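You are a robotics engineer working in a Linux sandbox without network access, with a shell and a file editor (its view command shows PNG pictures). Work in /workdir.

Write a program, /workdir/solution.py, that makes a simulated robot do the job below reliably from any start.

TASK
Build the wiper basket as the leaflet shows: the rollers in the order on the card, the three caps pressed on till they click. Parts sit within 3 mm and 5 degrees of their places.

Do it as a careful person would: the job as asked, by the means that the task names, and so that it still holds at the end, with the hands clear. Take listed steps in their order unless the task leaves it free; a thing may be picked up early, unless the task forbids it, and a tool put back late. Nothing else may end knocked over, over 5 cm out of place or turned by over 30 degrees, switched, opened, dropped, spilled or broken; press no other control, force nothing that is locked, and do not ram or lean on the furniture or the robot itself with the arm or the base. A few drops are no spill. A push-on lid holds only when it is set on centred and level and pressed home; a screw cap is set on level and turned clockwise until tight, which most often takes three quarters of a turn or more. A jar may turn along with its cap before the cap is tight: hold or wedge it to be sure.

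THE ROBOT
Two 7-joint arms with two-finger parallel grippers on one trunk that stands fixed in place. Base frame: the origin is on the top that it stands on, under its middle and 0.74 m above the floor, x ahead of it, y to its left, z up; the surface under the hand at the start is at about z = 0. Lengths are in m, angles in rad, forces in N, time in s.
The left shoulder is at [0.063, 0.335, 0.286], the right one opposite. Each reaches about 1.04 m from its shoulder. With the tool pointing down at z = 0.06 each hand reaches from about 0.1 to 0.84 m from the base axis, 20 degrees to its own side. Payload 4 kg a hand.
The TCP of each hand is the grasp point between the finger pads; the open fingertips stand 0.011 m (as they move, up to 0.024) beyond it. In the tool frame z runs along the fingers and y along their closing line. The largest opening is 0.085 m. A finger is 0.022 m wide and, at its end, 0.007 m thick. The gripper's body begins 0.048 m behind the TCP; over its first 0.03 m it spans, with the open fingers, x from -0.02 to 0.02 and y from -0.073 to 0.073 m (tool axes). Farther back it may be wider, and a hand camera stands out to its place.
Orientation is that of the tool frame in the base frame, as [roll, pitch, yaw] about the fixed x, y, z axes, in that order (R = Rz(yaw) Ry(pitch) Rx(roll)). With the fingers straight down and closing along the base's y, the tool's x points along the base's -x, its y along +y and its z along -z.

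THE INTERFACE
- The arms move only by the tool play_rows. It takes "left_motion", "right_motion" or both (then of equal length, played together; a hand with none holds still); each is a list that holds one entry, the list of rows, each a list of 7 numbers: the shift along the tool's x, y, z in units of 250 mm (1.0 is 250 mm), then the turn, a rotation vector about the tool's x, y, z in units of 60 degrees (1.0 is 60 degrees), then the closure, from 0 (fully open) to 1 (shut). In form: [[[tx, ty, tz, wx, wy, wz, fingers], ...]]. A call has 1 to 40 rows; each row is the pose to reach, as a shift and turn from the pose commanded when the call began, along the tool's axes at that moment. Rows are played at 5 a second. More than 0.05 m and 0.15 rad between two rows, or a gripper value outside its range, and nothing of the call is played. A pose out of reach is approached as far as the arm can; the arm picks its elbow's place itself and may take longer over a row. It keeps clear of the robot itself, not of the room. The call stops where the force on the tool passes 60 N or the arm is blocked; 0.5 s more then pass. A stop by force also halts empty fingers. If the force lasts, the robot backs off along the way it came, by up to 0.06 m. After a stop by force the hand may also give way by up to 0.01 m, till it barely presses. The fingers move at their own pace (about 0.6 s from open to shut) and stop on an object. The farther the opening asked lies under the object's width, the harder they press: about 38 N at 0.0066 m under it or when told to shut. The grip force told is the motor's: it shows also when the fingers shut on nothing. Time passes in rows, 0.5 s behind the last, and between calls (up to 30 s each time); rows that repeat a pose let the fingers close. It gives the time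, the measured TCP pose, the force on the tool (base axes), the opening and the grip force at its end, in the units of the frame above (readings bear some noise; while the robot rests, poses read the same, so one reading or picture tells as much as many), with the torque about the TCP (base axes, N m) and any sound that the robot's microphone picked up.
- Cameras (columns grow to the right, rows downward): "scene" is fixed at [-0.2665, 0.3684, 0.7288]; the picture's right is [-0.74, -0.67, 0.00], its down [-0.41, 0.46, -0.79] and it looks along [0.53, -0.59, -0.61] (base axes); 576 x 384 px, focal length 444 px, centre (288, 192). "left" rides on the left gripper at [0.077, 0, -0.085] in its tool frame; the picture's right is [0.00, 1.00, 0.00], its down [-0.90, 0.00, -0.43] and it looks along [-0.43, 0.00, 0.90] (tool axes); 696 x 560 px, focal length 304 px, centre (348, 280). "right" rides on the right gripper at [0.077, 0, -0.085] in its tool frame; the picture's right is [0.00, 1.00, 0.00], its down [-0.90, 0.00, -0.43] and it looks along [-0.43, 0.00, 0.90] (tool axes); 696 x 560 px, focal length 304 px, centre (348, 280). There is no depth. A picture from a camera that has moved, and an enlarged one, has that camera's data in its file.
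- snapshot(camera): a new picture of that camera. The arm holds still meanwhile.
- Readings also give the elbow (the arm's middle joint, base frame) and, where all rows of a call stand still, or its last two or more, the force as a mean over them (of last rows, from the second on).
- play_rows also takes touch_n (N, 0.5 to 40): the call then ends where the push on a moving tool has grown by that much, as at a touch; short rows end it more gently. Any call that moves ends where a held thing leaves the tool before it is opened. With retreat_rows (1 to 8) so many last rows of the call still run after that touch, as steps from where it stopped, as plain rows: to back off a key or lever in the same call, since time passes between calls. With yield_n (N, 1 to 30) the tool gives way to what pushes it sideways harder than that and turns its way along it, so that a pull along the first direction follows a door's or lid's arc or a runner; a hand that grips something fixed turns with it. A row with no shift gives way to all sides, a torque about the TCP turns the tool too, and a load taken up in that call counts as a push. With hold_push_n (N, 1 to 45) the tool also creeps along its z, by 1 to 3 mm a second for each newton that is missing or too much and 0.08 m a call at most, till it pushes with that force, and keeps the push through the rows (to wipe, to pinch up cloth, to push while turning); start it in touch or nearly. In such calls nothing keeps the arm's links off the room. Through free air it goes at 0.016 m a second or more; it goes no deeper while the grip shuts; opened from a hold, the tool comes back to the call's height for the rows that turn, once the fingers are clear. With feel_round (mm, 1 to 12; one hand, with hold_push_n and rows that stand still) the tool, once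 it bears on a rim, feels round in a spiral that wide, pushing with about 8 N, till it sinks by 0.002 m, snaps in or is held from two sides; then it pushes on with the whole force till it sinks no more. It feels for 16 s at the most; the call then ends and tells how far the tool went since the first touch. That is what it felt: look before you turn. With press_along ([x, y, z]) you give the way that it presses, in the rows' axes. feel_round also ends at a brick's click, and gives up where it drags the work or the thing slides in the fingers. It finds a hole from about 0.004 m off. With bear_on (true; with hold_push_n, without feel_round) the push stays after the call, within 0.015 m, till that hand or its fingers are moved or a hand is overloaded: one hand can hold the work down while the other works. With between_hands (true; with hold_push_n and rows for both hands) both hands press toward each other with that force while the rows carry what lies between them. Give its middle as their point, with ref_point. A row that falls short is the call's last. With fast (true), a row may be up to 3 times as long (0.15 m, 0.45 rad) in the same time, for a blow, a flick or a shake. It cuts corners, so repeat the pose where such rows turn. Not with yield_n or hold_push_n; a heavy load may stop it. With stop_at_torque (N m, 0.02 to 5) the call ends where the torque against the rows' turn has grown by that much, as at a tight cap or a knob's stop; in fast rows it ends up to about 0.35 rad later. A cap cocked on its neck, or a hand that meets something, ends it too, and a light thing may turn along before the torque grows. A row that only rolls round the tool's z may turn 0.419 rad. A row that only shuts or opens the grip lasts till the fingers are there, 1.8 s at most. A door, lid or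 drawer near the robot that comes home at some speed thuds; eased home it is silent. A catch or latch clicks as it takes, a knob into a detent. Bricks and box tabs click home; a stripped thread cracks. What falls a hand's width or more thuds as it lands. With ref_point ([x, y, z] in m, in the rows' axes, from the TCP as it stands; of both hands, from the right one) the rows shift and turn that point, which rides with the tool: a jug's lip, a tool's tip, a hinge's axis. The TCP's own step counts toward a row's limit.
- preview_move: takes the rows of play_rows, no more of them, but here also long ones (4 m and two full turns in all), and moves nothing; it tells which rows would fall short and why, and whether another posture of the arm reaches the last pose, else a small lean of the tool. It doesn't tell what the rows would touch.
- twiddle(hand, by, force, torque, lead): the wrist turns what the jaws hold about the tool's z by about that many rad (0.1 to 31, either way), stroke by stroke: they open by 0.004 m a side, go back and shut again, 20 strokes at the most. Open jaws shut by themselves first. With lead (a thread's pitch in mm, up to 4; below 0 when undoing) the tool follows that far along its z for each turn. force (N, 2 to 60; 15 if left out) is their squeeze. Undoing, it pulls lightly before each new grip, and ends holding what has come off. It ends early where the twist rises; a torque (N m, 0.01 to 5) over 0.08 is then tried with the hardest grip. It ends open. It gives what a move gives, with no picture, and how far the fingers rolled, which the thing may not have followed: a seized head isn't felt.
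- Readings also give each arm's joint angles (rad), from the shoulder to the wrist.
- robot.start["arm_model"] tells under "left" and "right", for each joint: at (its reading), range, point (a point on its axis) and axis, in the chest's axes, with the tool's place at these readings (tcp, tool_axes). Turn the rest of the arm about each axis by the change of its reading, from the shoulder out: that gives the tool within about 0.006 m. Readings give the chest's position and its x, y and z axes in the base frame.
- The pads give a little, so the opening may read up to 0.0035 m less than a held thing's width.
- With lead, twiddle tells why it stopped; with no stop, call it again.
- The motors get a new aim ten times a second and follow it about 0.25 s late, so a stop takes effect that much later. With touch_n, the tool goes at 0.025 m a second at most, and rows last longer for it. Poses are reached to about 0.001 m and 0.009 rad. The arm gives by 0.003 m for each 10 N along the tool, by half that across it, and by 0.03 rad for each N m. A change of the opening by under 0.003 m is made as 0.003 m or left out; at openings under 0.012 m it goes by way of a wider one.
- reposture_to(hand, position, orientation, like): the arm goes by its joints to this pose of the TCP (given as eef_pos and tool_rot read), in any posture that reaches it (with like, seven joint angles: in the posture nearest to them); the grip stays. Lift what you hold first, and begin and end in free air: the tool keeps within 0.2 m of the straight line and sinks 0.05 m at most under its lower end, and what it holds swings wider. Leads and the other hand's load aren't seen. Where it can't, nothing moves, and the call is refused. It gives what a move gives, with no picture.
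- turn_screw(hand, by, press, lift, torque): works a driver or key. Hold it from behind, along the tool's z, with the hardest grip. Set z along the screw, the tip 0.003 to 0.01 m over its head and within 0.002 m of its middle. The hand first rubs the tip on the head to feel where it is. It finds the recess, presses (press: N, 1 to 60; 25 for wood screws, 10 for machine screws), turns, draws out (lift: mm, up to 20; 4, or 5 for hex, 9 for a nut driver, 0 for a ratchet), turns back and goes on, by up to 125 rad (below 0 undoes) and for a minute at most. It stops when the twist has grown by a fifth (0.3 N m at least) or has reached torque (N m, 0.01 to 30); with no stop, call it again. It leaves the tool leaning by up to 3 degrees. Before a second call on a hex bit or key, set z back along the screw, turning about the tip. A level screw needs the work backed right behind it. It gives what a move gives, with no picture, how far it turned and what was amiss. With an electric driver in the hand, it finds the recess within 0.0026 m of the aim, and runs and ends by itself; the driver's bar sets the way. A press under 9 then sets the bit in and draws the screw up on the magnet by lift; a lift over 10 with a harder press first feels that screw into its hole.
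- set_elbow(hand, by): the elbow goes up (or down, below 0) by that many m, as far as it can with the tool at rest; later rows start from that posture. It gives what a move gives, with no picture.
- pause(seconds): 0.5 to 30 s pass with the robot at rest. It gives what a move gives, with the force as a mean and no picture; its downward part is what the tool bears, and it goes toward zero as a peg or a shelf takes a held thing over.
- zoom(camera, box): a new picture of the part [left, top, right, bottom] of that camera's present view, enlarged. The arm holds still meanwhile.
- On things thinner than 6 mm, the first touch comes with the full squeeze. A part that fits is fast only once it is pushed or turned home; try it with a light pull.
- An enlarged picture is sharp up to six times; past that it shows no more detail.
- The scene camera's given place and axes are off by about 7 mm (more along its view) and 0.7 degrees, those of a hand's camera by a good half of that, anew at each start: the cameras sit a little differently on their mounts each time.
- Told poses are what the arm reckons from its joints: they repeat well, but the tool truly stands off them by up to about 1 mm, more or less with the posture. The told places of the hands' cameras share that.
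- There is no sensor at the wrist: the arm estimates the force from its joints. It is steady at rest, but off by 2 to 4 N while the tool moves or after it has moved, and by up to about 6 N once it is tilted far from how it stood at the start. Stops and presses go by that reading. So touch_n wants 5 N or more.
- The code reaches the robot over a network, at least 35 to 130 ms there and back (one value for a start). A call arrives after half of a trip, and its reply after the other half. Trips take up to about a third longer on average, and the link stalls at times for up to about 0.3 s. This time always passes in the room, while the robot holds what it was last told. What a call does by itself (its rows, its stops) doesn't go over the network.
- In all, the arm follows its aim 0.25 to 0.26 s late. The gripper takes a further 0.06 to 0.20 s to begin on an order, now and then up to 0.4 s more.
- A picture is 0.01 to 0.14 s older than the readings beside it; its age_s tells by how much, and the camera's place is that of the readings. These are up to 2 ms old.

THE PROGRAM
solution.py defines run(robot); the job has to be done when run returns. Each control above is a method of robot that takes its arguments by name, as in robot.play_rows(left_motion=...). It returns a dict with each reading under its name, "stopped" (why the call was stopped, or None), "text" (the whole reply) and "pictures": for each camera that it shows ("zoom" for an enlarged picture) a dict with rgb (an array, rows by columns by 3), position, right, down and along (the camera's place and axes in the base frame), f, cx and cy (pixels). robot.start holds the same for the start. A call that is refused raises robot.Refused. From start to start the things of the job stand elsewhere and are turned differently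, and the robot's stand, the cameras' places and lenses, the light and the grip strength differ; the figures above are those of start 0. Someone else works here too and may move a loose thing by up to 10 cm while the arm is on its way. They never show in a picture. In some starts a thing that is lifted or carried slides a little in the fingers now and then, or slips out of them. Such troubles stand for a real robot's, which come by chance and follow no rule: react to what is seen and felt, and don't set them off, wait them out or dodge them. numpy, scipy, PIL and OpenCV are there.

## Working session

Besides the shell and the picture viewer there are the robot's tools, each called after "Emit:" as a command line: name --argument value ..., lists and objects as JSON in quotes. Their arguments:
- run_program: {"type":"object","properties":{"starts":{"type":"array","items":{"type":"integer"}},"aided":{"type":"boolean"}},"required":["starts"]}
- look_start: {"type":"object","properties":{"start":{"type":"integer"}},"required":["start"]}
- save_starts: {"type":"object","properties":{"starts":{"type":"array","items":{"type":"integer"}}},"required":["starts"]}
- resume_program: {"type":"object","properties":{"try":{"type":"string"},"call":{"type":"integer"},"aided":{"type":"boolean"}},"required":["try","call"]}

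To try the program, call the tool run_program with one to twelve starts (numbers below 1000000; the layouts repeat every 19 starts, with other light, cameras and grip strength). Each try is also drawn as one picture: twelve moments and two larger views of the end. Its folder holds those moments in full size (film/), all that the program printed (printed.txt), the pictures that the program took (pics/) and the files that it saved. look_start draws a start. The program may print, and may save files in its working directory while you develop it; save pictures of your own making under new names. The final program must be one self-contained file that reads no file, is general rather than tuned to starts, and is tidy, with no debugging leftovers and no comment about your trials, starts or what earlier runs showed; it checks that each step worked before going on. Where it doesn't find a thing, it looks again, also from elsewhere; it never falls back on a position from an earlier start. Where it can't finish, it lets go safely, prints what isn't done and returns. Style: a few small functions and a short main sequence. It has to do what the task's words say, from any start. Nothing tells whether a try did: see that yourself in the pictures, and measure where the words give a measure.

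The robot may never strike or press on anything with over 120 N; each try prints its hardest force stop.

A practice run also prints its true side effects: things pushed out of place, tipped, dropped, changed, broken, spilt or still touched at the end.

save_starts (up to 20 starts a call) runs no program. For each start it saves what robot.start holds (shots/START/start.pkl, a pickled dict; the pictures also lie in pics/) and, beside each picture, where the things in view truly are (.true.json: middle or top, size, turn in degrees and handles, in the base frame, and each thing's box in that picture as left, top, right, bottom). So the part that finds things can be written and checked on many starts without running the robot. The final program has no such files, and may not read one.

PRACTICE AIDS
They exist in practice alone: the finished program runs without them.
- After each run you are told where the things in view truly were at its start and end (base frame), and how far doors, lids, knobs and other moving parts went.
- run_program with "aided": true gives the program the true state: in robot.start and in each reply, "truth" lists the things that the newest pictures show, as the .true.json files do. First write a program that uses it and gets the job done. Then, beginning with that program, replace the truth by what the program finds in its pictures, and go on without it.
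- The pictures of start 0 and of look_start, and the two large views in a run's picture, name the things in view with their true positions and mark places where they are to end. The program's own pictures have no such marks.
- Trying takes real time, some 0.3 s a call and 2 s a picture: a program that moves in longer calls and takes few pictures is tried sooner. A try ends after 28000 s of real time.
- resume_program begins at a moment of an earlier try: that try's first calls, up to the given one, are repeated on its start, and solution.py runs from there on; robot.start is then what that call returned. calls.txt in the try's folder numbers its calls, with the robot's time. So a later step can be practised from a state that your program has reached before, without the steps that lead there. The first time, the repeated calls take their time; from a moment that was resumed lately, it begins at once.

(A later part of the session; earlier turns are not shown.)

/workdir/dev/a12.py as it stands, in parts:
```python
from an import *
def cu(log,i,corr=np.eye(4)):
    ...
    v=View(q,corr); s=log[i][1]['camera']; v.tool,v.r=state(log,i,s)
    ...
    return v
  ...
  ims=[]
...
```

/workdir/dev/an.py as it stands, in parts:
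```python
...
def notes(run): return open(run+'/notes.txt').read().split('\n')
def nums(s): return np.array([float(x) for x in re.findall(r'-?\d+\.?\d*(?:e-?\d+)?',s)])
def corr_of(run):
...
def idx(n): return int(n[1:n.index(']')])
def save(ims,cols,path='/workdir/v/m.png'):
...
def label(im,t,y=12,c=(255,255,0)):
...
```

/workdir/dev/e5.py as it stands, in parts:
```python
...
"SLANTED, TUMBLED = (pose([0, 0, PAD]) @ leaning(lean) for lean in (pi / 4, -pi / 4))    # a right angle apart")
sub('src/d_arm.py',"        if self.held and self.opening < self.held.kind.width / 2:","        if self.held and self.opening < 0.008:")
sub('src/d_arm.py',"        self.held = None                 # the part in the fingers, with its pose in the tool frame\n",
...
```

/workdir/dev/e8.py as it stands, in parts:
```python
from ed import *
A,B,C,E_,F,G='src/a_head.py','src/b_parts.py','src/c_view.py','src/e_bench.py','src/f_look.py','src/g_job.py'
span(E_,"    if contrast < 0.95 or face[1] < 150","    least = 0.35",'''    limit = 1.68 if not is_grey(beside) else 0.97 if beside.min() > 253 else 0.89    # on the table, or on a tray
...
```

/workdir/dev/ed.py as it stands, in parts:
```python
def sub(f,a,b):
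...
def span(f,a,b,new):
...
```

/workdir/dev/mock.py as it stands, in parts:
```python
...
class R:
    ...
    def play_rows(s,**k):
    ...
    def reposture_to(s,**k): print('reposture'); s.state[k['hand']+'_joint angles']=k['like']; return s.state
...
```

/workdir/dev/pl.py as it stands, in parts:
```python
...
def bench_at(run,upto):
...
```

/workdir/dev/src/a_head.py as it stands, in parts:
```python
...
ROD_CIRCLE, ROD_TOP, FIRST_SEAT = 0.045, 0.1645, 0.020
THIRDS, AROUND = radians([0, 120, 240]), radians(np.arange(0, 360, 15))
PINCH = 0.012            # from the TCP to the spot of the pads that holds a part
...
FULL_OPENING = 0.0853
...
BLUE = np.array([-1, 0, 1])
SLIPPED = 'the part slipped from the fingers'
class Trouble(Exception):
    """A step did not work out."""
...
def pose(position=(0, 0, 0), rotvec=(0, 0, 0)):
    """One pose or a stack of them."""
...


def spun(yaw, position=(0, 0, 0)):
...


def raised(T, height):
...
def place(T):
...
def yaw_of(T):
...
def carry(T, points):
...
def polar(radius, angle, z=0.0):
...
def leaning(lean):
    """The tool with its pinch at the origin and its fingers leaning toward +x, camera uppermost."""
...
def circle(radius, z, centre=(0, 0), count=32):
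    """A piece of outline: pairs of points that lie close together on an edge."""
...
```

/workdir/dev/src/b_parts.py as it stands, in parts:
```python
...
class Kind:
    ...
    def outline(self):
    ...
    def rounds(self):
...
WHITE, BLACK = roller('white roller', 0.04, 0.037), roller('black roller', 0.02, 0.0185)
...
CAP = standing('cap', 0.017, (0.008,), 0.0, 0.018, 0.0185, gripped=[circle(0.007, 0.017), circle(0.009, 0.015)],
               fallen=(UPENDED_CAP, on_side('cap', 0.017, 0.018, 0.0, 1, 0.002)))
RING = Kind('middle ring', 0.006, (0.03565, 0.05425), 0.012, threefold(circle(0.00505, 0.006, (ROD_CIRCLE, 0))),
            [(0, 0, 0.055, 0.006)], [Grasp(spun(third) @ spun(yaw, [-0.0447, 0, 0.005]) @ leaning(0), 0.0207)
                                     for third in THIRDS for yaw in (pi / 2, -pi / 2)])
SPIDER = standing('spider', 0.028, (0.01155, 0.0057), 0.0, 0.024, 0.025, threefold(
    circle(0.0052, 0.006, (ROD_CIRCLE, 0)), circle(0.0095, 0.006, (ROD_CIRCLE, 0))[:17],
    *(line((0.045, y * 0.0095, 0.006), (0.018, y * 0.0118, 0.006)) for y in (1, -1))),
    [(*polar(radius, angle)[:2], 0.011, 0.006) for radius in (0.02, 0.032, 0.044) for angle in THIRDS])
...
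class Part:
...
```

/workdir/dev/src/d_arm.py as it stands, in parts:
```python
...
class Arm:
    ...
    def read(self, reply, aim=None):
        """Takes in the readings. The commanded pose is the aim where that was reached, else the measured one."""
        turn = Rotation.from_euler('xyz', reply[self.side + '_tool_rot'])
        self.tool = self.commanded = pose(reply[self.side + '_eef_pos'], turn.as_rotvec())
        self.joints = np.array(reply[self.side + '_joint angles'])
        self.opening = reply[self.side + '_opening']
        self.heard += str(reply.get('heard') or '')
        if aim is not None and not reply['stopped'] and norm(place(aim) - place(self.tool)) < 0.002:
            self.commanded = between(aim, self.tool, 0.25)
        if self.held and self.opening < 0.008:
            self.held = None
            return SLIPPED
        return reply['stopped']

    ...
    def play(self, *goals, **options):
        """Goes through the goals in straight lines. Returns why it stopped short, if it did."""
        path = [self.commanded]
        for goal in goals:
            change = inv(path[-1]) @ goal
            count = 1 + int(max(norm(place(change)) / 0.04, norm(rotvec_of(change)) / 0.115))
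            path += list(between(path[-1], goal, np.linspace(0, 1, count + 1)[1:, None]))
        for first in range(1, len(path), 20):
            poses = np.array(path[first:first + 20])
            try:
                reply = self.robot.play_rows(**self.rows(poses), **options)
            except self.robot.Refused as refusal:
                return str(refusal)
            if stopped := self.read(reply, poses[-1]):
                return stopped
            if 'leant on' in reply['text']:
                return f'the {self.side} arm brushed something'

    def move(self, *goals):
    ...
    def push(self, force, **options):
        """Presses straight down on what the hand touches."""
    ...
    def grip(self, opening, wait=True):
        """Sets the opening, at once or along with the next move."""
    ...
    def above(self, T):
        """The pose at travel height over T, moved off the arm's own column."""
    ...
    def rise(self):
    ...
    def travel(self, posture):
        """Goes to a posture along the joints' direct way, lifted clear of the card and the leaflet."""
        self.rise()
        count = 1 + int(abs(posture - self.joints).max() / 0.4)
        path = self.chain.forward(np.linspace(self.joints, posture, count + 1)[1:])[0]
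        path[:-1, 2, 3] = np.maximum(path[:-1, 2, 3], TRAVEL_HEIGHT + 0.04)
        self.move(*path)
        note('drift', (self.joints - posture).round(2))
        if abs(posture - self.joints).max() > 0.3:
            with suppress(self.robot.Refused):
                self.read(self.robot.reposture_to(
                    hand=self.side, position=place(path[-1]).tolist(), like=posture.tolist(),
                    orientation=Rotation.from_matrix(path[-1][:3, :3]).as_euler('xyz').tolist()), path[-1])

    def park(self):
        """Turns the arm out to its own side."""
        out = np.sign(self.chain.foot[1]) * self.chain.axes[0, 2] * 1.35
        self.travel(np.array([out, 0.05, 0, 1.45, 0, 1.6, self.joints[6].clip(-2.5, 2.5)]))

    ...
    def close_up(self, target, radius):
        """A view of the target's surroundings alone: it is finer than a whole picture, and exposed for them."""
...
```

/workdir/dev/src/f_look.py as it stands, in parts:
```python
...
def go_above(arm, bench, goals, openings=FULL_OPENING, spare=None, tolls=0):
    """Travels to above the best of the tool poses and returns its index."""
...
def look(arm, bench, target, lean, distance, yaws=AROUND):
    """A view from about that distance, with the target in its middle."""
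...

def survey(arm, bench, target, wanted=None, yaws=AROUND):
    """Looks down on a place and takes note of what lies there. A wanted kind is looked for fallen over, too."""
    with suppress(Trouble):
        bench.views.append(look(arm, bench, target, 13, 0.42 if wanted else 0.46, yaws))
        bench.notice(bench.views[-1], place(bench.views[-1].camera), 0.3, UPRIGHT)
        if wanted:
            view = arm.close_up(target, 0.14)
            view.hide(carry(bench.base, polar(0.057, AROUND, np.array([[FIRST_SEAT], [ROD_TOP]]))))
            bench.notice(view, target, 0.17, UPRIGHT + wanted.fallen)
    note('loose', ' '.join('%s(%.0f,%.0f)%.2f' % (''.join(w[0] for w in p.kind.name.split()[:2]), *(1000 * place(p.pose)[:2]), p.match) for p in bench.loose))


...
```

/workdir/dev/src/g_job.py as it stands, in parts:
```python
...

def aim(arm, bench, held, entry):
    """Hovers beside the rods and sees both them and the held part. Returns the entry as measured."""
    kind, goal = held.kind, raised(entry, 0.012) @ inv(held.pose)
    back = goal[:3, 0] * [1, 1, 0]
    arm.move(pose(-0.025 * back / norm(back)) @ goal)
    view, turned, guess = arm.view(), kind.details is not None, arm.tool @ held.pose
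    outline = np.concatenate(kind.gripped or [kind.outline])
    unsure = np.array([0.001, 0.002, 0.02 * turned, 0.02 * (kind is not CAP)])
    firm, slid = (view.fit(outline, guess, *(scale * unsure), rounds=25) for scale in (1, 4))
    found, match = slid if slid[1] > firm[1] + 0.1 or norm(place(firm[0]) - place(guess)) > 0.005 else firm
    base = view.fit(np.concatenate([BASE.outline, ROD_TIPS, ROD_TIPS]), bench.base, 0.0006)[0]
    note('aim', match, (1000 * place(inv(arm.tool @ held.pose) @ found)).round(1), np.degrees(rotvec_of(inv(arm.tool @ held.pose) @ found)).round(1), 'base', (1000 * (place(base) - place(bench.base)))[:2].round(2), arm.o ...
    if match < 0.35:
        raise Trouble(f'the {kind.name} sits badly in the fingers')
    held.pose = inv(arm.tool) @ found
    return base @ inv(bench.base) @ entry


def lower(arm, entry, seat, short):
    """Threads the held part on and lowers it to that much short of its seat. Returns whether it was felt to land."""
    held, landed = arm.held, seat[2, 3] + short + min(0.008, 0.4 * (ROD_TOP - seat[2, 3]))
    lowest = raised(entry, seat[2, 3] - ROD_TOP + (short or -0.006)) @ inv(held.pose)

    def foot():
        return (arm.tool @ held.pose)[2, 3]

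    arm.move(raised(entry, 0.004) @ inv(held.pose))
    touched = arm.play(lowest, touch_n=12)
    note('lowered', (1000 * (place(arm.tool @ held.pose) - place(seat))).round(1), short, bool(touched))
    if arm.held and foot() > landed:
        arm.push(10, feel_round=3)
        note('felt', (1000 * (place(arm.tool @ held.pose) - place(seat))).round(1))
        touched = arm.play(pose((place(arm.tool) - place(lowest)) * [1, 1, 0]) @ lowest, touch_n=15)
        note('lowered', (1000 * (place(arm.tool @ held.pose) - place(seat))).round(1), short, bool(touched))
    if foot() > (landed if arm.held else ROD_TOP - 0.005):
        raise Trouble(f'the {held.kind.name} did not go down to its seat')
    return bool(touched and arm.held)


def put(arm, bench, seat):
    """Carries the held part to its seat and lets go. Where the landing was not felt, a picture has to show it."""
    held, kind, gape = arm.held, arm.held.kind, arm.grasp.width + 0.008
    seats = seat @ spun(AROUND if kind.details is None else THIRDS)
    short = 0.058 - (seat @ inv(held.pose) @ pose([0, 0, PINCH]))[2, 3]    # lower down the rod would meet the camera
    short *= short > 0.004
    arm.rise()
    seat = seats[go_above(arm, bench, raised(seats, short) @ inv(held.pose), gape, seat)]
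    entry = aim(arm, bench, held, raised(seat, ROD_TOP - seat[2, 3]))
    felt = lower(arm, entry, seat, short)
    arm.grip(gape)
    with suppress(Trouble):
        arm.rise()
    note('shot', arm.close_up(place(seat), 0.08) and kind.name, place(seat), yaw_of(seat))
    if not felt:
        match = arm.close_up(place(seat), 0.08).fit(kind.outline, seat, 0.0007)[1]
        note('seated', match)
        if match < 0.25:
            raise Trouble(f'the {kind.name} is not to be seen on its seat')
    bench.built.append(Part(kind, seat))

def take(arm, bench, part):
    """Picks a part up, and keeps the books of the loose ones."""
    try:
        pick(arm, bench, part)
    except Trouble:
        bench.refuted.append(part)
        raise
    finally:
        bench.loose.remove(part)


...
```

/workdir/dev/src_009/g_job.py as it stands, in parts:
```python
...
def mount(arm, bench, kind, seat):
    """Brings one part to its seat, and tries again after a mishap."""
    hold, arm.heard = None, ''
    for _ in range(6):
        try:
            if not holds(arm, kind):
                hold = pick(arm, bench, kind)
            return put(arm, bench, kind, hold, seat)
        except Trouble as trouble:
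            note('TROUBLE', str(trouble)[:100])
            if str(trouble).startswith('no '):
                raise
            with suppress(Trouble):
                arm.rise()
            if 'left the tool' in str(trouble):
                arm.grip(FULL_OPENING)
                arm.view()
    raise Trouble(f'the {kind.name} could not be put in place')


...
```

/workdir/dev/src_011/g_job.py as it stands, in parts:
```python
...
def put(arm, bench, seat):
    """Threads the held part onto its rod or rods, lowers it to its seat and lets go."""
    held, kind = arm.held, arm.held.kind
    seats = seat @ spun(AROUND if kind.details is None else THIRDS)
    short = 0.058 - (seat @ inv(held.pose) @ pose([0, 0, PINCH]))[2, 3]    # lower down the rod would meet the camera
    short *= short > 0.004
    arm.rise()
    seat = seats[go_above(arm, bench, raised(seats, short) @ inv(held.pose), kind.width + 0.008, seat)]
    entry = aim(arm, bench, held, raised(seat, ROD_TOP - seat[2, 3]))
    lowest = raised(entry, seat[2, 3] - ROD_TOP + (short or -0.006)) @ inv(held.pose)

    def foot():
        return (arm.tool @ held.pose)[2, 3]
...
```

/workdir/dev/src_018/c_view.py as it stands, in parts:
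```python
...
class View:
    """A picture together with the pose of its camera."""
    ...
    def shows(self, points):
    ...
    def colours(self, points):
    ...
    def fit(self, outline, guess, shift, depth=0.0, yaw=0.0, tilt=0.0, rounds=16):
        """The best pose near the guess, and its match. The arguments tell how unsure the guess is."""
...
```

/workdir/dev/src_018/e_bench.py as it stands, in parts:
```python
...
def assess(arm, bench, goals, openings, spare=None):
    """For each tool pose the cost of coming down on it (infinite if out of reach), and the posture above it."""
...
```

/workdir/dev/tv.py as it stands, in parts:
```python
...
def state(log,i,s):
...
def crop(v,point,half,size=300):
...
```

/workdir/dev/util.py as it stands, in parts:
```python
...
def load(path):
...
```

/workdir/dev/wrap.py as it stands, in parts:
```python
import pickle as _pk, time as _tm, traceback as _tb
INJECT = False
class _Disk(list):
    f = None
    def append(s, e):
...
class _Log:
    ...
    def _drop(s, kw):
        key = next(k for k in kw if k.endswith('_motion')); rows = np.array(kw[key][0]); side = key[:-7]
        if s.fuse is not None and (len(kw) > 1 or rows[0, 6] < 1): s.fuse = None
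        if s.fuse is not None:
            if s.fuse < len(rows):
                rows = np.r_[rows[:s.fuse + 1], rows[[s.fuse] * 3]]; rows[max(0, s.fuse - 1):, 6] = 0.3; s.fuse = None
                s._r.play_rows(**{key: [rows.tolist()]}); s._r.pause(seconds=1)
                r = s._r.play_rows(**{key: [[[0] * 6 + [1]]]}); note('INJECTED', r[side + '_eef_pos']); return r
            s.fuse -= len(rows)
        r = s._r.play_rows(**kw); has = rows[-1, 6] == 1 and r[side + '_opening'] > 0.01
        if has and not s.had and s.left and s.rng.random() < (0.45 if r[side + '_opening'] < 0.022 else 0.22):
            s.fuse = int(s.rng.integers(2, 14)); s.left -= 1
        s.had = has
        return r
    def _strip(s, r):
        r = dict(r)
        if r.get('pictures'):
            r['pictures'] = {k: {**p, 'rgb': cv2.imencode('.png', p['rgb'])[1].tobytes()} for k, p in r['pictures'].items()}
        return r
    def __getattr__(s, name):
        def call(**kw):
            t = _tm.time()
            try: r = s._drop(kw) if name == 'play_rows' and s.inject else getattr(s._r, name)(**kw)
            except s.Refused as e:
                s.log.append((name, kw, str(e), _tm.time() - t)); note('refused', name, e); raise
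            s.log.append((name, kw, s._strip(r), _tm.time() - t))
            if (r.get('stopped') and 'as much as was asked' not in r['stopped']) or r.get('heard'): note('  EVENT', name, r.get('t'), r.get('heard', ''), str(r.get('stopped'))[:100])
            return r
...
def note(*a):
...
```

View /workdir/v/m.png

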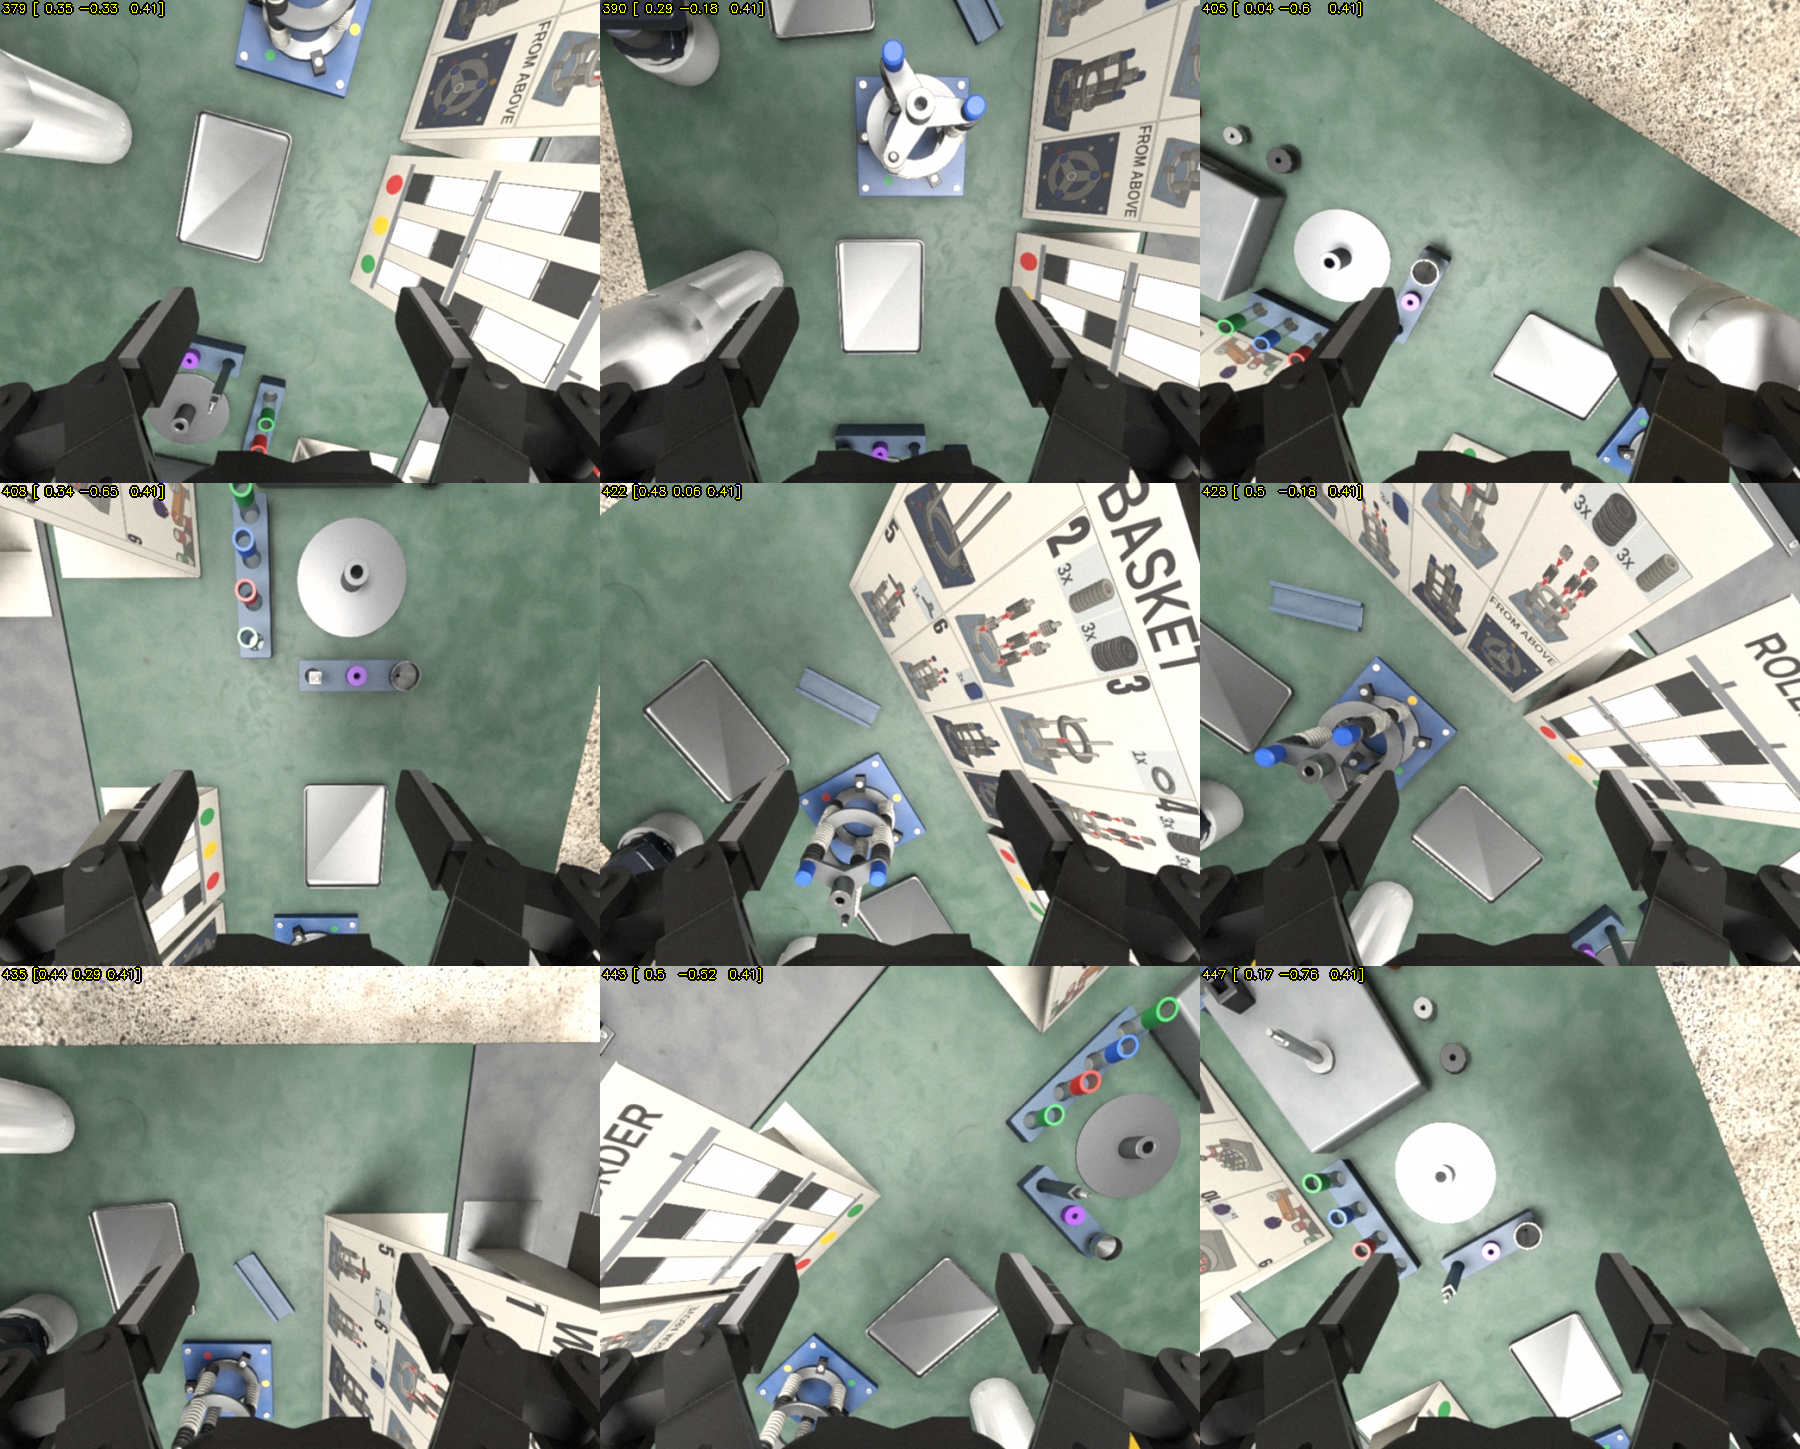

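```bash
cd /workdir/dev; cat > t.py <<'E'
from a12 import *
tot=0
for run in sorted(glob.glob('../runs/0*')):
    try: N=notes(run)
    except: continue
    if int(run[8:11])<9: continue
    inj=any('INJECTED' in n for n in N); tot+=1
    ev=[k for k,n in enumerate(N) if 'left the tool' in n and not any('INJECTED' in m for m in N[k:k+2])]
    if not ev: continue
    log=load(run)
    for k in ev:
        i=idx(N[k]); r=log[i][2]; s=next(x for x in log[i][1] if x.endswith('_motion'))[:-7]
        kind=next(m for m in N[k::-1] if 'confirm' in m).split('confirm')[1].split('True')[0]
        prev=state(log,i-1,s)[0]
        nxt=next((m for m in N[k:] if 'confirm' in m),'')
        print(run[8:],'inj' if inj else '',i,kind,'from',place(prev).round(2),'at',np.round(r[s+'_eef_pos'],2),r.get('heard'),'->',re.sub(' +',' ',nxt.split('confirm')[-1])[:52],'DONE' if any('DONE' in n for n in N) else 'FAIL')
print(tot)
E
python3 t.py
```

```text
009_start51  41  black roller  from [ 0.32 -0.27  0.26] at [ 0.33 -0.02  0.26] thud ->  black roller False [ 0.2651 -0.261 0.004 ] 0.0 0.64 FAIL
009_start51  41  black roller  from [ 0.32 -0.27  0.26] at [ 0.33 -0.02  0.26] thud ->  black roller False [ 0.2651 -0.261 0.004 ] 0.0 0.64 FAIL
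009_start54  203  white roller  from [0.31 0.59 0.05] at [0.31 0.59 0.23] thud ->  white roller False [0.265 0.6057 0.004 ] 0.0 0.47 DONE
009_start54  203  white roller  from [0.31 0.59 0.05] at [0.31 0.59 0.23] thud ->  white roller False [0.265 0.6057 0.004 ] 0.0 0.47 DONE
010_start44  56  white roller  from [0.29 0.38 0.05] at [0.29 0.38 0.16] thud ->  black roller False [0.1998 0.1403 0.004 ] 0.0 0.600 FAIL
010_start44  56  white roller  from [0.29 0.38 0.05] at [0.29 0.38 0.16] thud ->  black roller False [0.1998 0.1403 0.004 ] 0.0 0.600 FAIL
011_start83 inj 146  black roller  from [ 0.3  -0.27  0.26] at [ 0.36 -0.11  0.26] thud ->  black roller False [ 0.2808 -0.3476 0.004 ] 0.0 0.6 FAIL
011_start85 inj 270  black roller  from [ 0.25 -0.32  0.04] at [ 0.28 -0.32  0.19] None ->  black roller False [ 0.1977 -0.2892 0.004 ] 0.0 0.5 FAIL
016_start105  154  middle ring  from [0.34 0.66 0.03] at [0.34 0.65 0.17] None ->  middle ring False [0.3887 0.6571 0.0133] 0.0945 0.8 FAIL
016_start177  83  white roller  from [0.24 0.38 0.05] at [0.26 0.39 0.18] None ->  white roller False [0.2904 0.4361 0.004 ] 0.0 0.784 FAIL
017_start79 inj 425  white roller  from [0.31 0.04 0.05] at [0.31 0.04 0.16] None ->  fallen white roller False [0.2865 0.0516 0.004 ] 2. DONE
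018_start204  255  black roller  from [ 0.21 -0.05  0.03] at [ 0.21 -0.05  0.26] thud ->  FAIL
020_start214  277  white roller  from [0.27 0.57 0.05] at [0.27 0.57 0.17] None ->  fallen white roller False [0.2546 0.5329 0.004 ] -1 DONE
021_start226  49  black roller  from [0.34 0.48 0.2 ] at [0.34 0.48 0.11] None ->  black roller False [0.2822 0.2633 0.004 ] 0.0 0.680 FAIL
021_start226  56  black roller  from [0.34 0.48 0.17] at [0.34 0.48 0.25] None ->  black roller False [0.2822 0.2633 0.004 ] 0.0 0.680 FAIL
021_start226  105  white roller  from [0.28 0.63 0.05] at [0.28 0.63 0.18] None ->  white roller False [0.2768 0.63 0.004 ] 0.0 0.7045 FAIL
021_start226  412  white roller  from [0.34 0.47 0.26] at [0.29 0.61 0.29] thud ->  FAIL
021_start231  376  cap  from [ 0.36 -0.52  0.26] at [ 0.38 -0.42  0.29] thud, thud ->  FAIL
68
```

```bash
cd /workdir/dev; cat > sc.py <<'E'
from a12 import *
import pickle
K={'white roller':WHITE,'black roller':BLACK,'cap':CAP,'spider':SPIDER,'middle ring':RING}
def collect(runs):
  out=[]
  for run in runs:
    N=notes(run); log=load(run); corr,base=corr_of(run); S=[]
    for n in N:
        if ' shot ' in n:
            name=n.split('shot ')[1].split(' [')[0]; x=nums(n.split('[',2)[2]); S.append((name,spun(x[3],x[:3]),idx(n)))
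    for k,(name,T,i) in enumerate(S):
        v=cu(log,i,corr); v.r=None
        out.append(dict(run=run[-3:],i=i,v=v,name=name,T=T,pos=True))
        for n2,T2,_ in S[k+1:]:
            d=norm(place(T2)[:2]-place(T)[:2]); top=T[2,3]+(K[name].height if name!='spider' else .006)
            if abs(T2[2,3]-top)<.001 and (d<.002 or 'roller' not in name or 'roller' not in n2 and n2!='cap'): out.append(dict(run=run[-3:],i=i,v=v,name=n2,T=T2,pos=False))
            if k==0 and abs(T2[2,3]-.02)<.001: out.append(dict(run=run[-3:],i=i,v=v,name=n2,T=T2,pos=False))
  return out
if __name__=='__main__':
    D=collect([r for r in sorted(glob.glob('../runs/021*')) if not r.endswith('226')]); pickle.dump(D,open('sc.pkl','wb'))
    ims=[label(crop(o['v'],place(o['T'])+[0,0,K[o['name']].height],int(o['v'].f*.03/norm(place(o['T'])-place(o['v'].camera))),105),'%s %.0f'%(o['name'][0],1000*o['T'][2,3])) for o in D if o['pos']]
    save(ims,17)
E
python3 sc.py
```

```text
(no output)
```

View /workdir/v/m.png

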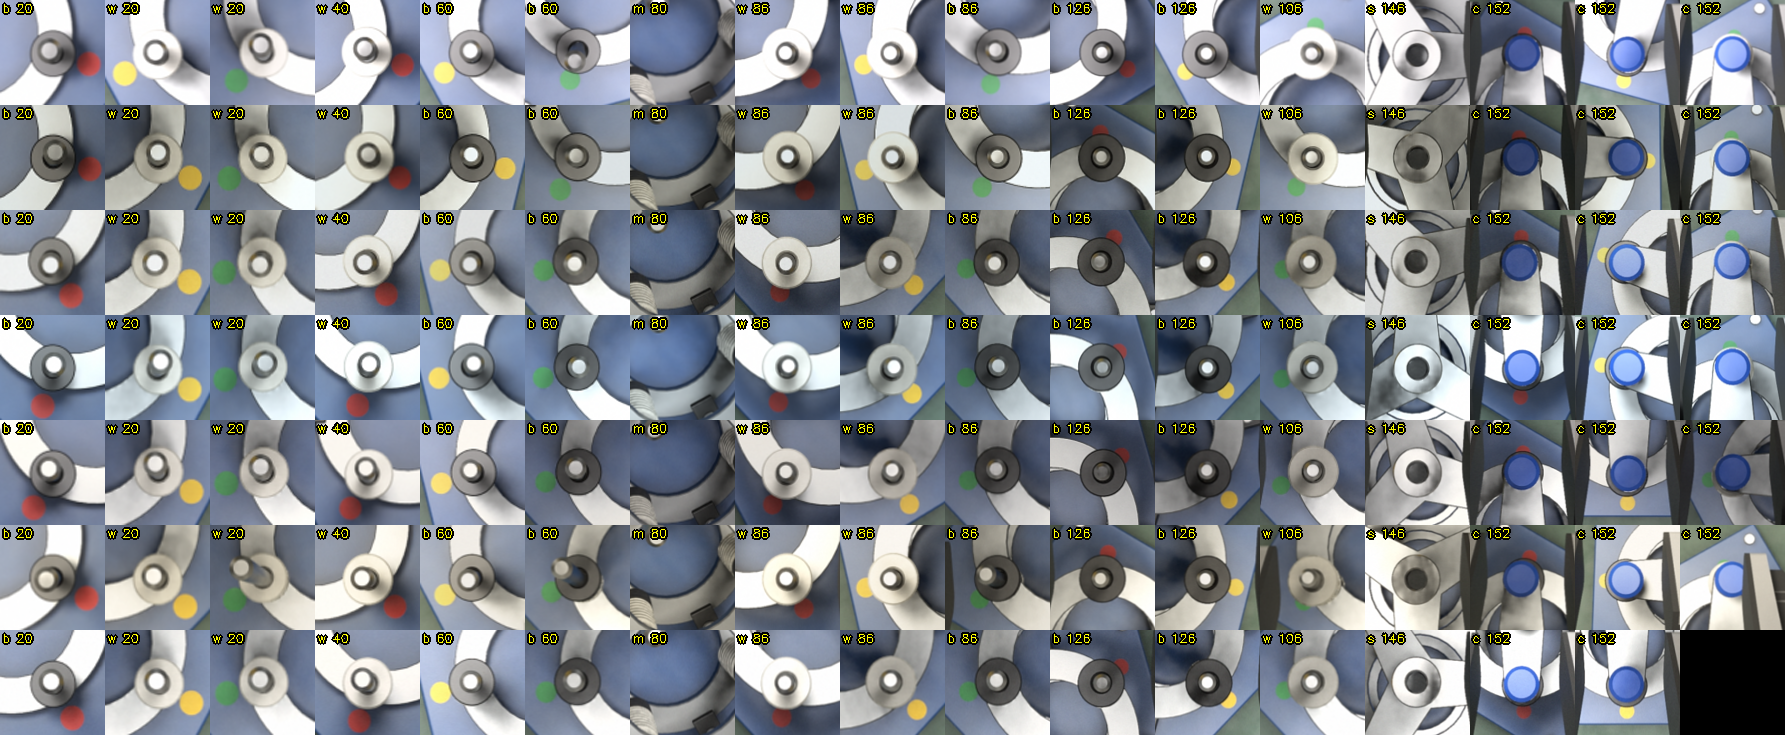

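```bash
cd /workdir/dev; cat > sc2.py <<'E'
from sc import *
D=pickle.load(open('sc.pkl','rb'))
import json
run='../runs/020_start214'; corr,base=corr_of(run)
j=json.load(open(f'../runs/019_start214/pics/296_zoom.json')); j['rgb']=cv2.imread(f'../runs/019_start214/pics/296_zoom.png')[...,::-1]
s=min(1,1.5*303.7/j['f']); j={**j,'rgb':cv2.resize(j['rgb'],None,fx=s,fy=s,interpolation=cv2.INTER_AREA),**{k:j[k]*s for k in('f','cx','cy')}}
D.append(dict(run='214',i=0,v=View(j,corr),name='black roller',T=pose([.3373,.269,.126]),pos=False))
for o in D:
    k=K[o['name']]; v=o['v']; T=o['T']
    o['m']=v.fit(k.outline,T,.0007)[1]
    ring=k.rounds[0]
    if 'roller' in o['name']:
        ring=circle(.012,k.height-.001,count=48); F,o['r']=v.fit(ring,T,.0007)
        other=circle(.012,-.001,count=48); o['q']=v.fit(other,T,.0007)[1]
        o['face']=np.median(v.colours(carry(F,polar(.009,AROUND,k.height))).mean(1))
    else: o['r']=o['q']=o['face']=0
    if k is CAP: o['face']=np.median(v.colours(carry(T,polar(.005,AROUND,k.height)))@BLUE)
import collections
G=collections.defaultdict(list)
for o in D: G[o['name'],round(1000*o['T'][2,3]),o['pos']].append((o['m'],o['r'],o['r']-o['q'],o['face']))
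for k in sorted(G): x=np.array(G[k]); print(k,len(x),*['%s %.2f..%.2f'%(n,a,b) for n,a,b in zip(('m','r','r-q','face'),x.min(0),x.max(0))])
print(D[-1]['m'],D[-1]['r'],D[-1]['q'],D[-1]['face'])
E
python3 sc2.py
```

```text
('black roller', 20, True) 7 m 0.45..0.67 r 0.60..0.64 r-q 0.03..0.09 face 104.83..153.17
('black roller', 60, False) 14 m 0.41..0.56 r 0.34..0.42 r-q -0.28..-0.05 face 164.33..254.33
('black roller', 60, True) 14 m 0.41..0.64 r 0.53..0.67 r-q -0.00..0.15 face 65.50..175.67
('black roller', 86, False) 7 m -0.01..0.02 r 0.02..0.11 r-q -0.07..0.03 face 104.83..147.50
('black roller', 86, True) 7 m 0.41..0.64 r 0.60..0.67 r-q 0.04..0.16 face 57.50..145.67
('black roller', 126, False) 15 m 0.41..0.53 r 0.24..0.33 r-q -0.34..-0.25 face 139.67..254.17
('black roller', 126, True) 14 m 0.54..0.66 r 0.60..0.72 r-q 0.05..0.27 face 58.00..163.50
('cap', 152, False) 20 m 0.00..0.80 r 0.00..0.00 r-q 0.00..0.00 face -17.00..13.50
('cap', 152, True) 20 m 0.51..0.74 r 0.00..0.00 r-q 0.00..0.00 face 56.00..119.50
('middle ring', 80, False) 21 m 0.17..0.33 r 0.00..0.00 r-q 0.00..0.00 face 0.00..0.00
('middle ring', 80, True) 7 m 0.61..0.66 r 0.00..0.00 r-q 0.00..0.00 face 0.00..0.00
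('spider', 146, False) 21 m 0.12..0.26 r 0.00..0.00 r-q 0.00..0.00 face 0.00..0.00
('spider', 146, True) 7 m 0.70..0.75 r 0.00..0.00 r-q 0.00..0.00 face 0.00..0.00
('white roller', 20, False) 14 m -0.06..0.07 r -0.08..0.21 r-q -0.23..0.27 face 0.00..190.00
('white roller', 20, True) 14 m 0.42..0.64 r 0.45..0.67 r-q 0.08..0.19 face 161.67..254.67
('white roller', 40, False) 7 m 0.38..0.45 r 0.31..0.37 r-q -0.31..-0.24 face 103.17..151.33
('white roller', 40, True) 7 m 0.50..0.63 r 0.52..0.62 r-q 0.11..0.18 face 213.83..255.00
('white roller', 86, False) 14 m -0.04..0.12 r -0.01..0.15 r-q -0.09..0.03 face 75.17..250.83
('white roller', 86, True) 14 m 0.52..0.66 r 0.51..0.64 r-q 0.17..0.27 face 139.83..255.00
('white roller', 106, False) 7 m 0.23..0.38 r 0.21..0.31 r-q -0.42..-0.32 face 58.17..145.17
('white roller', 106, True) 7 m 0.49..0.67 r 0.48..0.66 r-q 0.16..0.35 face 147.50..254.67
0.5014804598804647 0.3112062564880358 0.6125504824120316 217.83333
```

```bash
cd /workdir/dev; cat > sc3.py <<'E'
from sc import *
import collections
G=collections.defaultdict(list)
for run in [r for r in sorted(glob.glob('../runs/021*')) if not r.endswith('226')]:
    N=notes(run); log=load(run); corr,base=corr_of(run); S=[]
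    for n in N:
        if ' shot ' in n:
            name=n.split('shot ')[1].split(' [')[0]; x=nums(n.split('[',2)[2]); S.append((name,spun(x[3],x[:3]),idx(n)))
    for k,(name,T,i) in enumerate(S):
        v=cu(log,i,corr)
        for j,(n2,T2,_) in enumerate(S):
            if n2 in('spider','middle ring'): continue
            kind=K[n2]; top=place(T2)+[0,0,kind.height]; ray=top-place(v.camera); ang=np.degrees(np.arctan2(norm(ray[:2]),-ray[2]))
            if ang<12 or v.shows(carry(T2,kind.outline[:,0])).mean()<.9: continue
            on=lambda A,B: norm(place(A)[:2]-place(B)[:2])<.05 and (norm(place(A)[:2]-place(B)[:2])<.002 or norm(place(A)[:2]-place(base)[:2])<.002)
            stack=[m for m in range(len(S)) if on(S[m][1],T2)]
            last=max([m for m in stack if m<=k],default=-1); nxt=min([m for m in stack if m>k],default=-1)
            if j in(last,nxt): G[n2,round(1000*T2[2,3]),j==last].append((v.fit(kind.outline,T2,.0007)[1],v.fit(kind.rounds[0],T2,.0007)[1],ang))
for k in sorted(G): x=np.array(G[k]); print(k,len(x),*['%s %.2f..%.2f'%(n,a,b) for n,a,b in zip(('m','r','ang'),x.min(0),x.max(0))])
E
python3 sc3.py
```

```text
('black roller', 20, True) 1 m 0.44..0.44 r 0.48..0.48 ang 12.96..12.96
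('black roller', 60, False) 8 m 0.07..0.45 r 0.15..0.27 ang 14.21..16.28
('black roller', 60, True) 2 m 0.46..0.52 r 0.55..0.55 ang 13.33..14.92
('black roller', 86, False) 17 m -0.01..0.28 r 0.01..0.11 ang 15.62..26.43
('black roller', 86, True) 4 m 0.39..0.46 r 0.44..0.54 ang 16.18..17.54
('black roller', 126, False) 3 m 0.12..0.25 r 0.10..0.16 ang 18.36..19.00
('black roller', 126, True) 7 m 0.31..0.49 r 0.42..0.63 ang 18.67..20.35
('cap', 152, False) 13 m 0.31..0.56 r 0.31..0.56 ang 12.32..22.52
('cap', 152, True) 5 m 0.51..0.60 r 0.51..0.60 ang 20.06..22.36
('white roller', 20, False) 2 m -0.03..0.00 r -0.07..-0.05 ang 14.10..14.36
('white roller', 20, True) 6 m 0.40..0.56 r 0.47..0.60 ang 13.35..14.85
('white roller', 40, False) 4 m -0.00..0.01 r -0.05..0.01 ang 14.65..15.83
('white roller', 40, True) 6 m 0.43..0.50 r 0.50..0.58 ang 14.53..15.51
('white roller', 86, False) 9 m -0.04..0.04 r -0.04..0.02 ang 17.98..28.86
('white roller', 86, True) 6 m 0.45..0.56 r 0.53..0.65 ang 16.98..18.32
('white roller', 106, False) 4 m 0.05..0.11 r 0.09..0.16 ang 18.80..19.78
```

```bash
cd /workdir/dev; grep -h "EVENT reposture" ../runs/0*/notes.txt | cut -c1-150 | head; cat > t.py <<'E'
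from ed import *
f='src/d_arm.py'
sub(f,"if self.held and self.opening < 0.008:","if self.held and self.opening < 0.6 * self.grasp.width:")
sub(f,"""            if stopped := self.read(reply, poses[-1]):
                return stopped
""","""            if stopped := self.read(reply, poses[-1]):
                if stopped == SLIPPED:
                    self.grip(self.grasp.width + 0.008)      # the empty fingers may have shut on a rod
                return stopped
""")
span(f,"            with suppress(self.robot.Refused):\n                self.read(self.robot.repo","    def park",'''            self.reposture(path[-1], posture)

    def reposture(self, goal, posture):
        angles = Rotation.from_matrix(goal[:3, :3]).as_euler('xyz')
        with suppress(self.robot.Refused):
            reply = self.robot.reposture_to(hand=self.side, position=place(goal).tolist(),
                                            orientation=angles.tolist(), like=posture.tolist())
            if stopped := self.read(reply, goal):
                raise Trouble(stopped)

''')
f='src/f_look.py'
sub(f,"def survey(",'''def is_seated(arm, bench, kind, seat):
    """Whether a part is on its seat. The view is aslant, since from above it would pass for the part below."""
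    for lean in (50, -5):
        look(arm, bench, place(seat), lean, 0.32)
        view = arm.close_up(place(seat), 0.08)
        if kind is CAP:
            score = np.median(view.colours(carry(seat, polar(0.002, AROUND, 0.008))) @ BLUE) / 90
        else:
            score = view.fit(kind.rounds[0] if kind.details is None else kind.outline, seat, 0.0005)[1]
        note('seated', kind.name, place(seat), yaw_of(seat), lean, score)
        if score > 0.36:
            return True
    return False


def survey(''')
f='src/g_job.py'
span(f,"def lower(","def take(",'''def lower(arm, entry, seat, short):
    """Threads the held part on and lowers it to that much short of its seat. Returns whether it was felt to land."""
    held, landed = arm.held, seat[2, 3] + short + min(0.008, 0.4 * (ROD_TOP - seat[2, 3]))
    lowest = raised(entry, seat[2, 3] - ROD_TOP + (short or -0.006)) @ inv(held.pose)

    def stuck():
        return arm.held and (arm.tool @ held.pose)[2, 3] > landed

    arm.move(raised(entry, 0.004) @ inv(held.pose))
    touched = arm.play(lowest, touch_n=12)
    note('lowered', (1000 * (place(arm.tool @ held.pose) - place(seat))).round(1), short, bool(touched))
    if stuck():
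        arm.push(10, feel_round=3)
        note('felt', (1000 * (place(arm.tool @ held.pose) - place(seat))).round(1))
        touched = arm.held and arm.play(pose((place(arm.tool) - place(lowest)) * [1, 1, 0]) @ lowest, touch_n=15)
        note('lowered', (1000 * (place(arm.tool @ held.pose) - place(seat))).round(1), short, bool(touched))
    if stuck():
        raise Trouble(f'the {held.kind.name} did not go down to its seat')
    return bool(touched and arm.held)


def put(arm, bench, seat):
    """Carries the held part to its seat and lets go. Where the landing was not felt, a picture has to show it."""
    held, kind, gape = arm.held, arm.held.kind, arm.grasp.width + 0.008
    seats = seat @ spun(AROUND if kind.details is None else THIRDS)
    short = 0.058 - (seat @ inv(held.pose) @ pose([0, 0, PINCH]))[2, 3]    # lower down the rod would meet the camera
    short *= short > 0.004
    arm.rise()
    seat = seats[go_above(arm, bench, raised(seats, short) @ inv(held.pose), gape, seat)]
    try:
        felt = lower(arm, aim(arm, bench, raised(seat, ROD_TOP - seat[2, 3])), seat, short)
    except Trouble:
        if arm.held:
            raise
        felt = False             # it may have dropped onto its rod all the same
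    arm.grip(gape)
    with suppress(Trouble):
        arm.rise()
    note('always', felt and ALWAYS and is_seated(arm, bench, kind, seat))
    if not (felt or is_seated(arm, bench, kind, seat)):
        raise Trouble(f'the {kind.name} is not on its seat')
    bench.built.append(Part(kind, seat))


''')
sub(f,"def aim(arm, bench, held, entry):","def aim(arm, bench, entry):")
sub(f,"    kind, goal = held.kind, raised(entry, 0.012) @ inv(held.pose)\n","    held, kind = arm.held, arm.held.kind\n    goal = raised(entry, 0.012) @ inv(held.pose)\n")
f='wrap.py'
sub(f,"INJECT = False","INJECT = False\nALWAYS = True\nLATE = True")
sub(f,"            try: r = s._drop(kw) if","            try: r = s._late(kw) if name == 'play_rows' and LATE else s._drop(kw) if")
sub(f,"    def _strip(s, r):",'''    def _late(s, kw):
        key = next(k for k in kw if k.endswith('_motion')); rows = np.array(kw[key][0]); side = key[:-7]
        if kw.get('touch_n') == 12 and s.left and s.rng.random() < 0.2:
            s.left -= 1; n = int(s.rng.integers(0, len(rows)))
            rows = np.r_[rows[:n + 1], rows[[n] * 3]] * np.r_[[s.rng.uniform(0.2, 1)] * 6, 1]; rows[n + 1:, 6] = 0.6
            r = s._r.play_rows(**{**kw, key: [rows[:n + 1].tolist()]})
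            s._r.play_rows(**{key: [[[0] * 6 + [0.6]]]}); s._r.pause(seconds=0.5)
            r = s._r.play_rows(**{key: [[[0] * 6 + [1]]]}); note('INJECTED', r[side + '_eef_pos'], r[side + '_opening']); return {**r, 'stopped': 'the held thing left the tool'}
        return s._r.play_rows(**kw)
    def _strip(s, r):''')
E
python3 t.py; ./build.sh; cat > t.py <<'E'
from pl import *
for run,i in (('../runs/021_start224',80),('../runs/021_start227',80),('../runs/021_start225',80),('../runs/021_start230',80)):
  log,b,arm=bench_at(run,i)
  for z in (.02,.126):
    for lean in (50,-5):
      row=[]
      for a in THIRDS:
        target=carry(b.base,polar(ROD_CIRCLE,a,z)); tools=spun(AROUND)@leaning(radians(lean)); cams=tools@arm.mount
        G=arm.above(pose(target-place(cams)-.32*cams[:,:3,2])@tools); c=assess(arm,b,G,FULL_OPENING)[0]; k=c.argmin(); ray=target-place(G[k]@arm.mount)
        row.append('c%.1f n%d ang%.0f z%.2f'%(c[k],(c<20).sum(),np.degrees(np.arctan2(norm(ray[:2]),-ray[2])),G[k][2,3]))
      print(run[-3:],z,lean,row)
E
python3 t.py
```

```text
1145 ../solution.pyTraceback (most recent call last):
  File "/workdir/dev/t.py", line 10, in <module>
    row.append('c%.1f n%d ang%.0f z%.2f'%(c[k],(c<20).sum(),np.degrees(np.arctan2(norm(ray[:2]),-ray[2])),G[k][2,3]))
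                                                                                                 ~~~^^^
IndexError: index 2 is out of bounds for axis 0 with size 1
```

```bash
cd /workdir/dev; sed -i 's/target=carry(b.base,polar(ROD_CIRCLE,a,z))/target=place(b.base@pose(polar(ROD_CIRCLE,a,z)))/' t.py; python3 t.py
```

```text
224 0.02 50 ['c0.5 n11 ang21 z0.26', 'c0.4 n14 ang21 z0.26', 'c0.4 n11 ang21 z0.26']
224 0.02 -5 ['c0.5 n23 ang27 z0.26', 'c0.6 n24 ang23 z0.26', 'c0.7 n24 ang27 z0.26']
224 0.126 50 ['c0.5 n12 ang25 z0.30', 'c0.4 n14 ang25 z0.30', 'c0.4 n11 ang25 z0.30']
224 0.126 -5 ['c0.5 n23 ang30 z0.32', 'c0.5 n24 ang27 z0.32', 'c0.6 n24 ang30 z0.32']
227 0.02 50 ['c0.5 n10 ang21 z0.26', 'c0.5 n7 ang21 z0.26', 'c0.6 n12 ang21 z0.26']
227 0.02 -5 ['c0.4 n24 ang27 z0.26', 'c0.4 n23 ang27 z0.26', 'c0.4 n24 ang27 z0.26']
227 0.126 50 ['c0.6 n10 ang24 z0.30', 'c0.5 n8 ang24 z0.30', 'c0.7 n12 ang24 z0.30']
227 0.126 -5 ['c0.3 n24 ang31 z0.32', 'c0.3 n24 ang31 z0.32', 'c0.3 n24 ang26 z0.32']
225 0.02 50 ['c0.3 n12 ang21 z0.26', 'c0.3 n14 ang21 z0.26', 'c0.3 n14 ang21 z0.26']
225 0.02 -5 ['c0.8 n23 ang27 z0.26', 'c0.8 n24 ang27 z0.26', 'c0.9 n24 ang27 z0.26']
225 0.126 50 ['c0.3 n12 ang24 z0.30', 'c0.4 n14 ang24 z0.30', 'c0.3 n14 ang24 z0.30']
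225 0.126 -5 ['c0.8 n23 ang31 z0.32', 'c0.7 n24 ang25 z0.32', 'c0.8 n24 ang25 z0.32']
230 0.02 50 ['c0.3 n14 ang21 z0.26', 'c0.2 n16 ang21 z0.26', 'c0.3 n18 ang22 z0.26']
230 0.02 -5 ['c0.9 n24 ang27 z0.26', 'c0.9 n24 ang27 z0.26', 'c1.0 n24 ang27 z0.26']
230 0.126 50 ['c0.3 n13 ang25 z0.30', 'c0.3 n16 ang25 z0.30', 'c0.3 n16 ang26 z0.30']
230 0.126 -5 ['c0.9 n24 ang27 z0.32', 'c0.8 n24 ang21 z0.32', 'c1.0 n24 ang22 z0.32']
```

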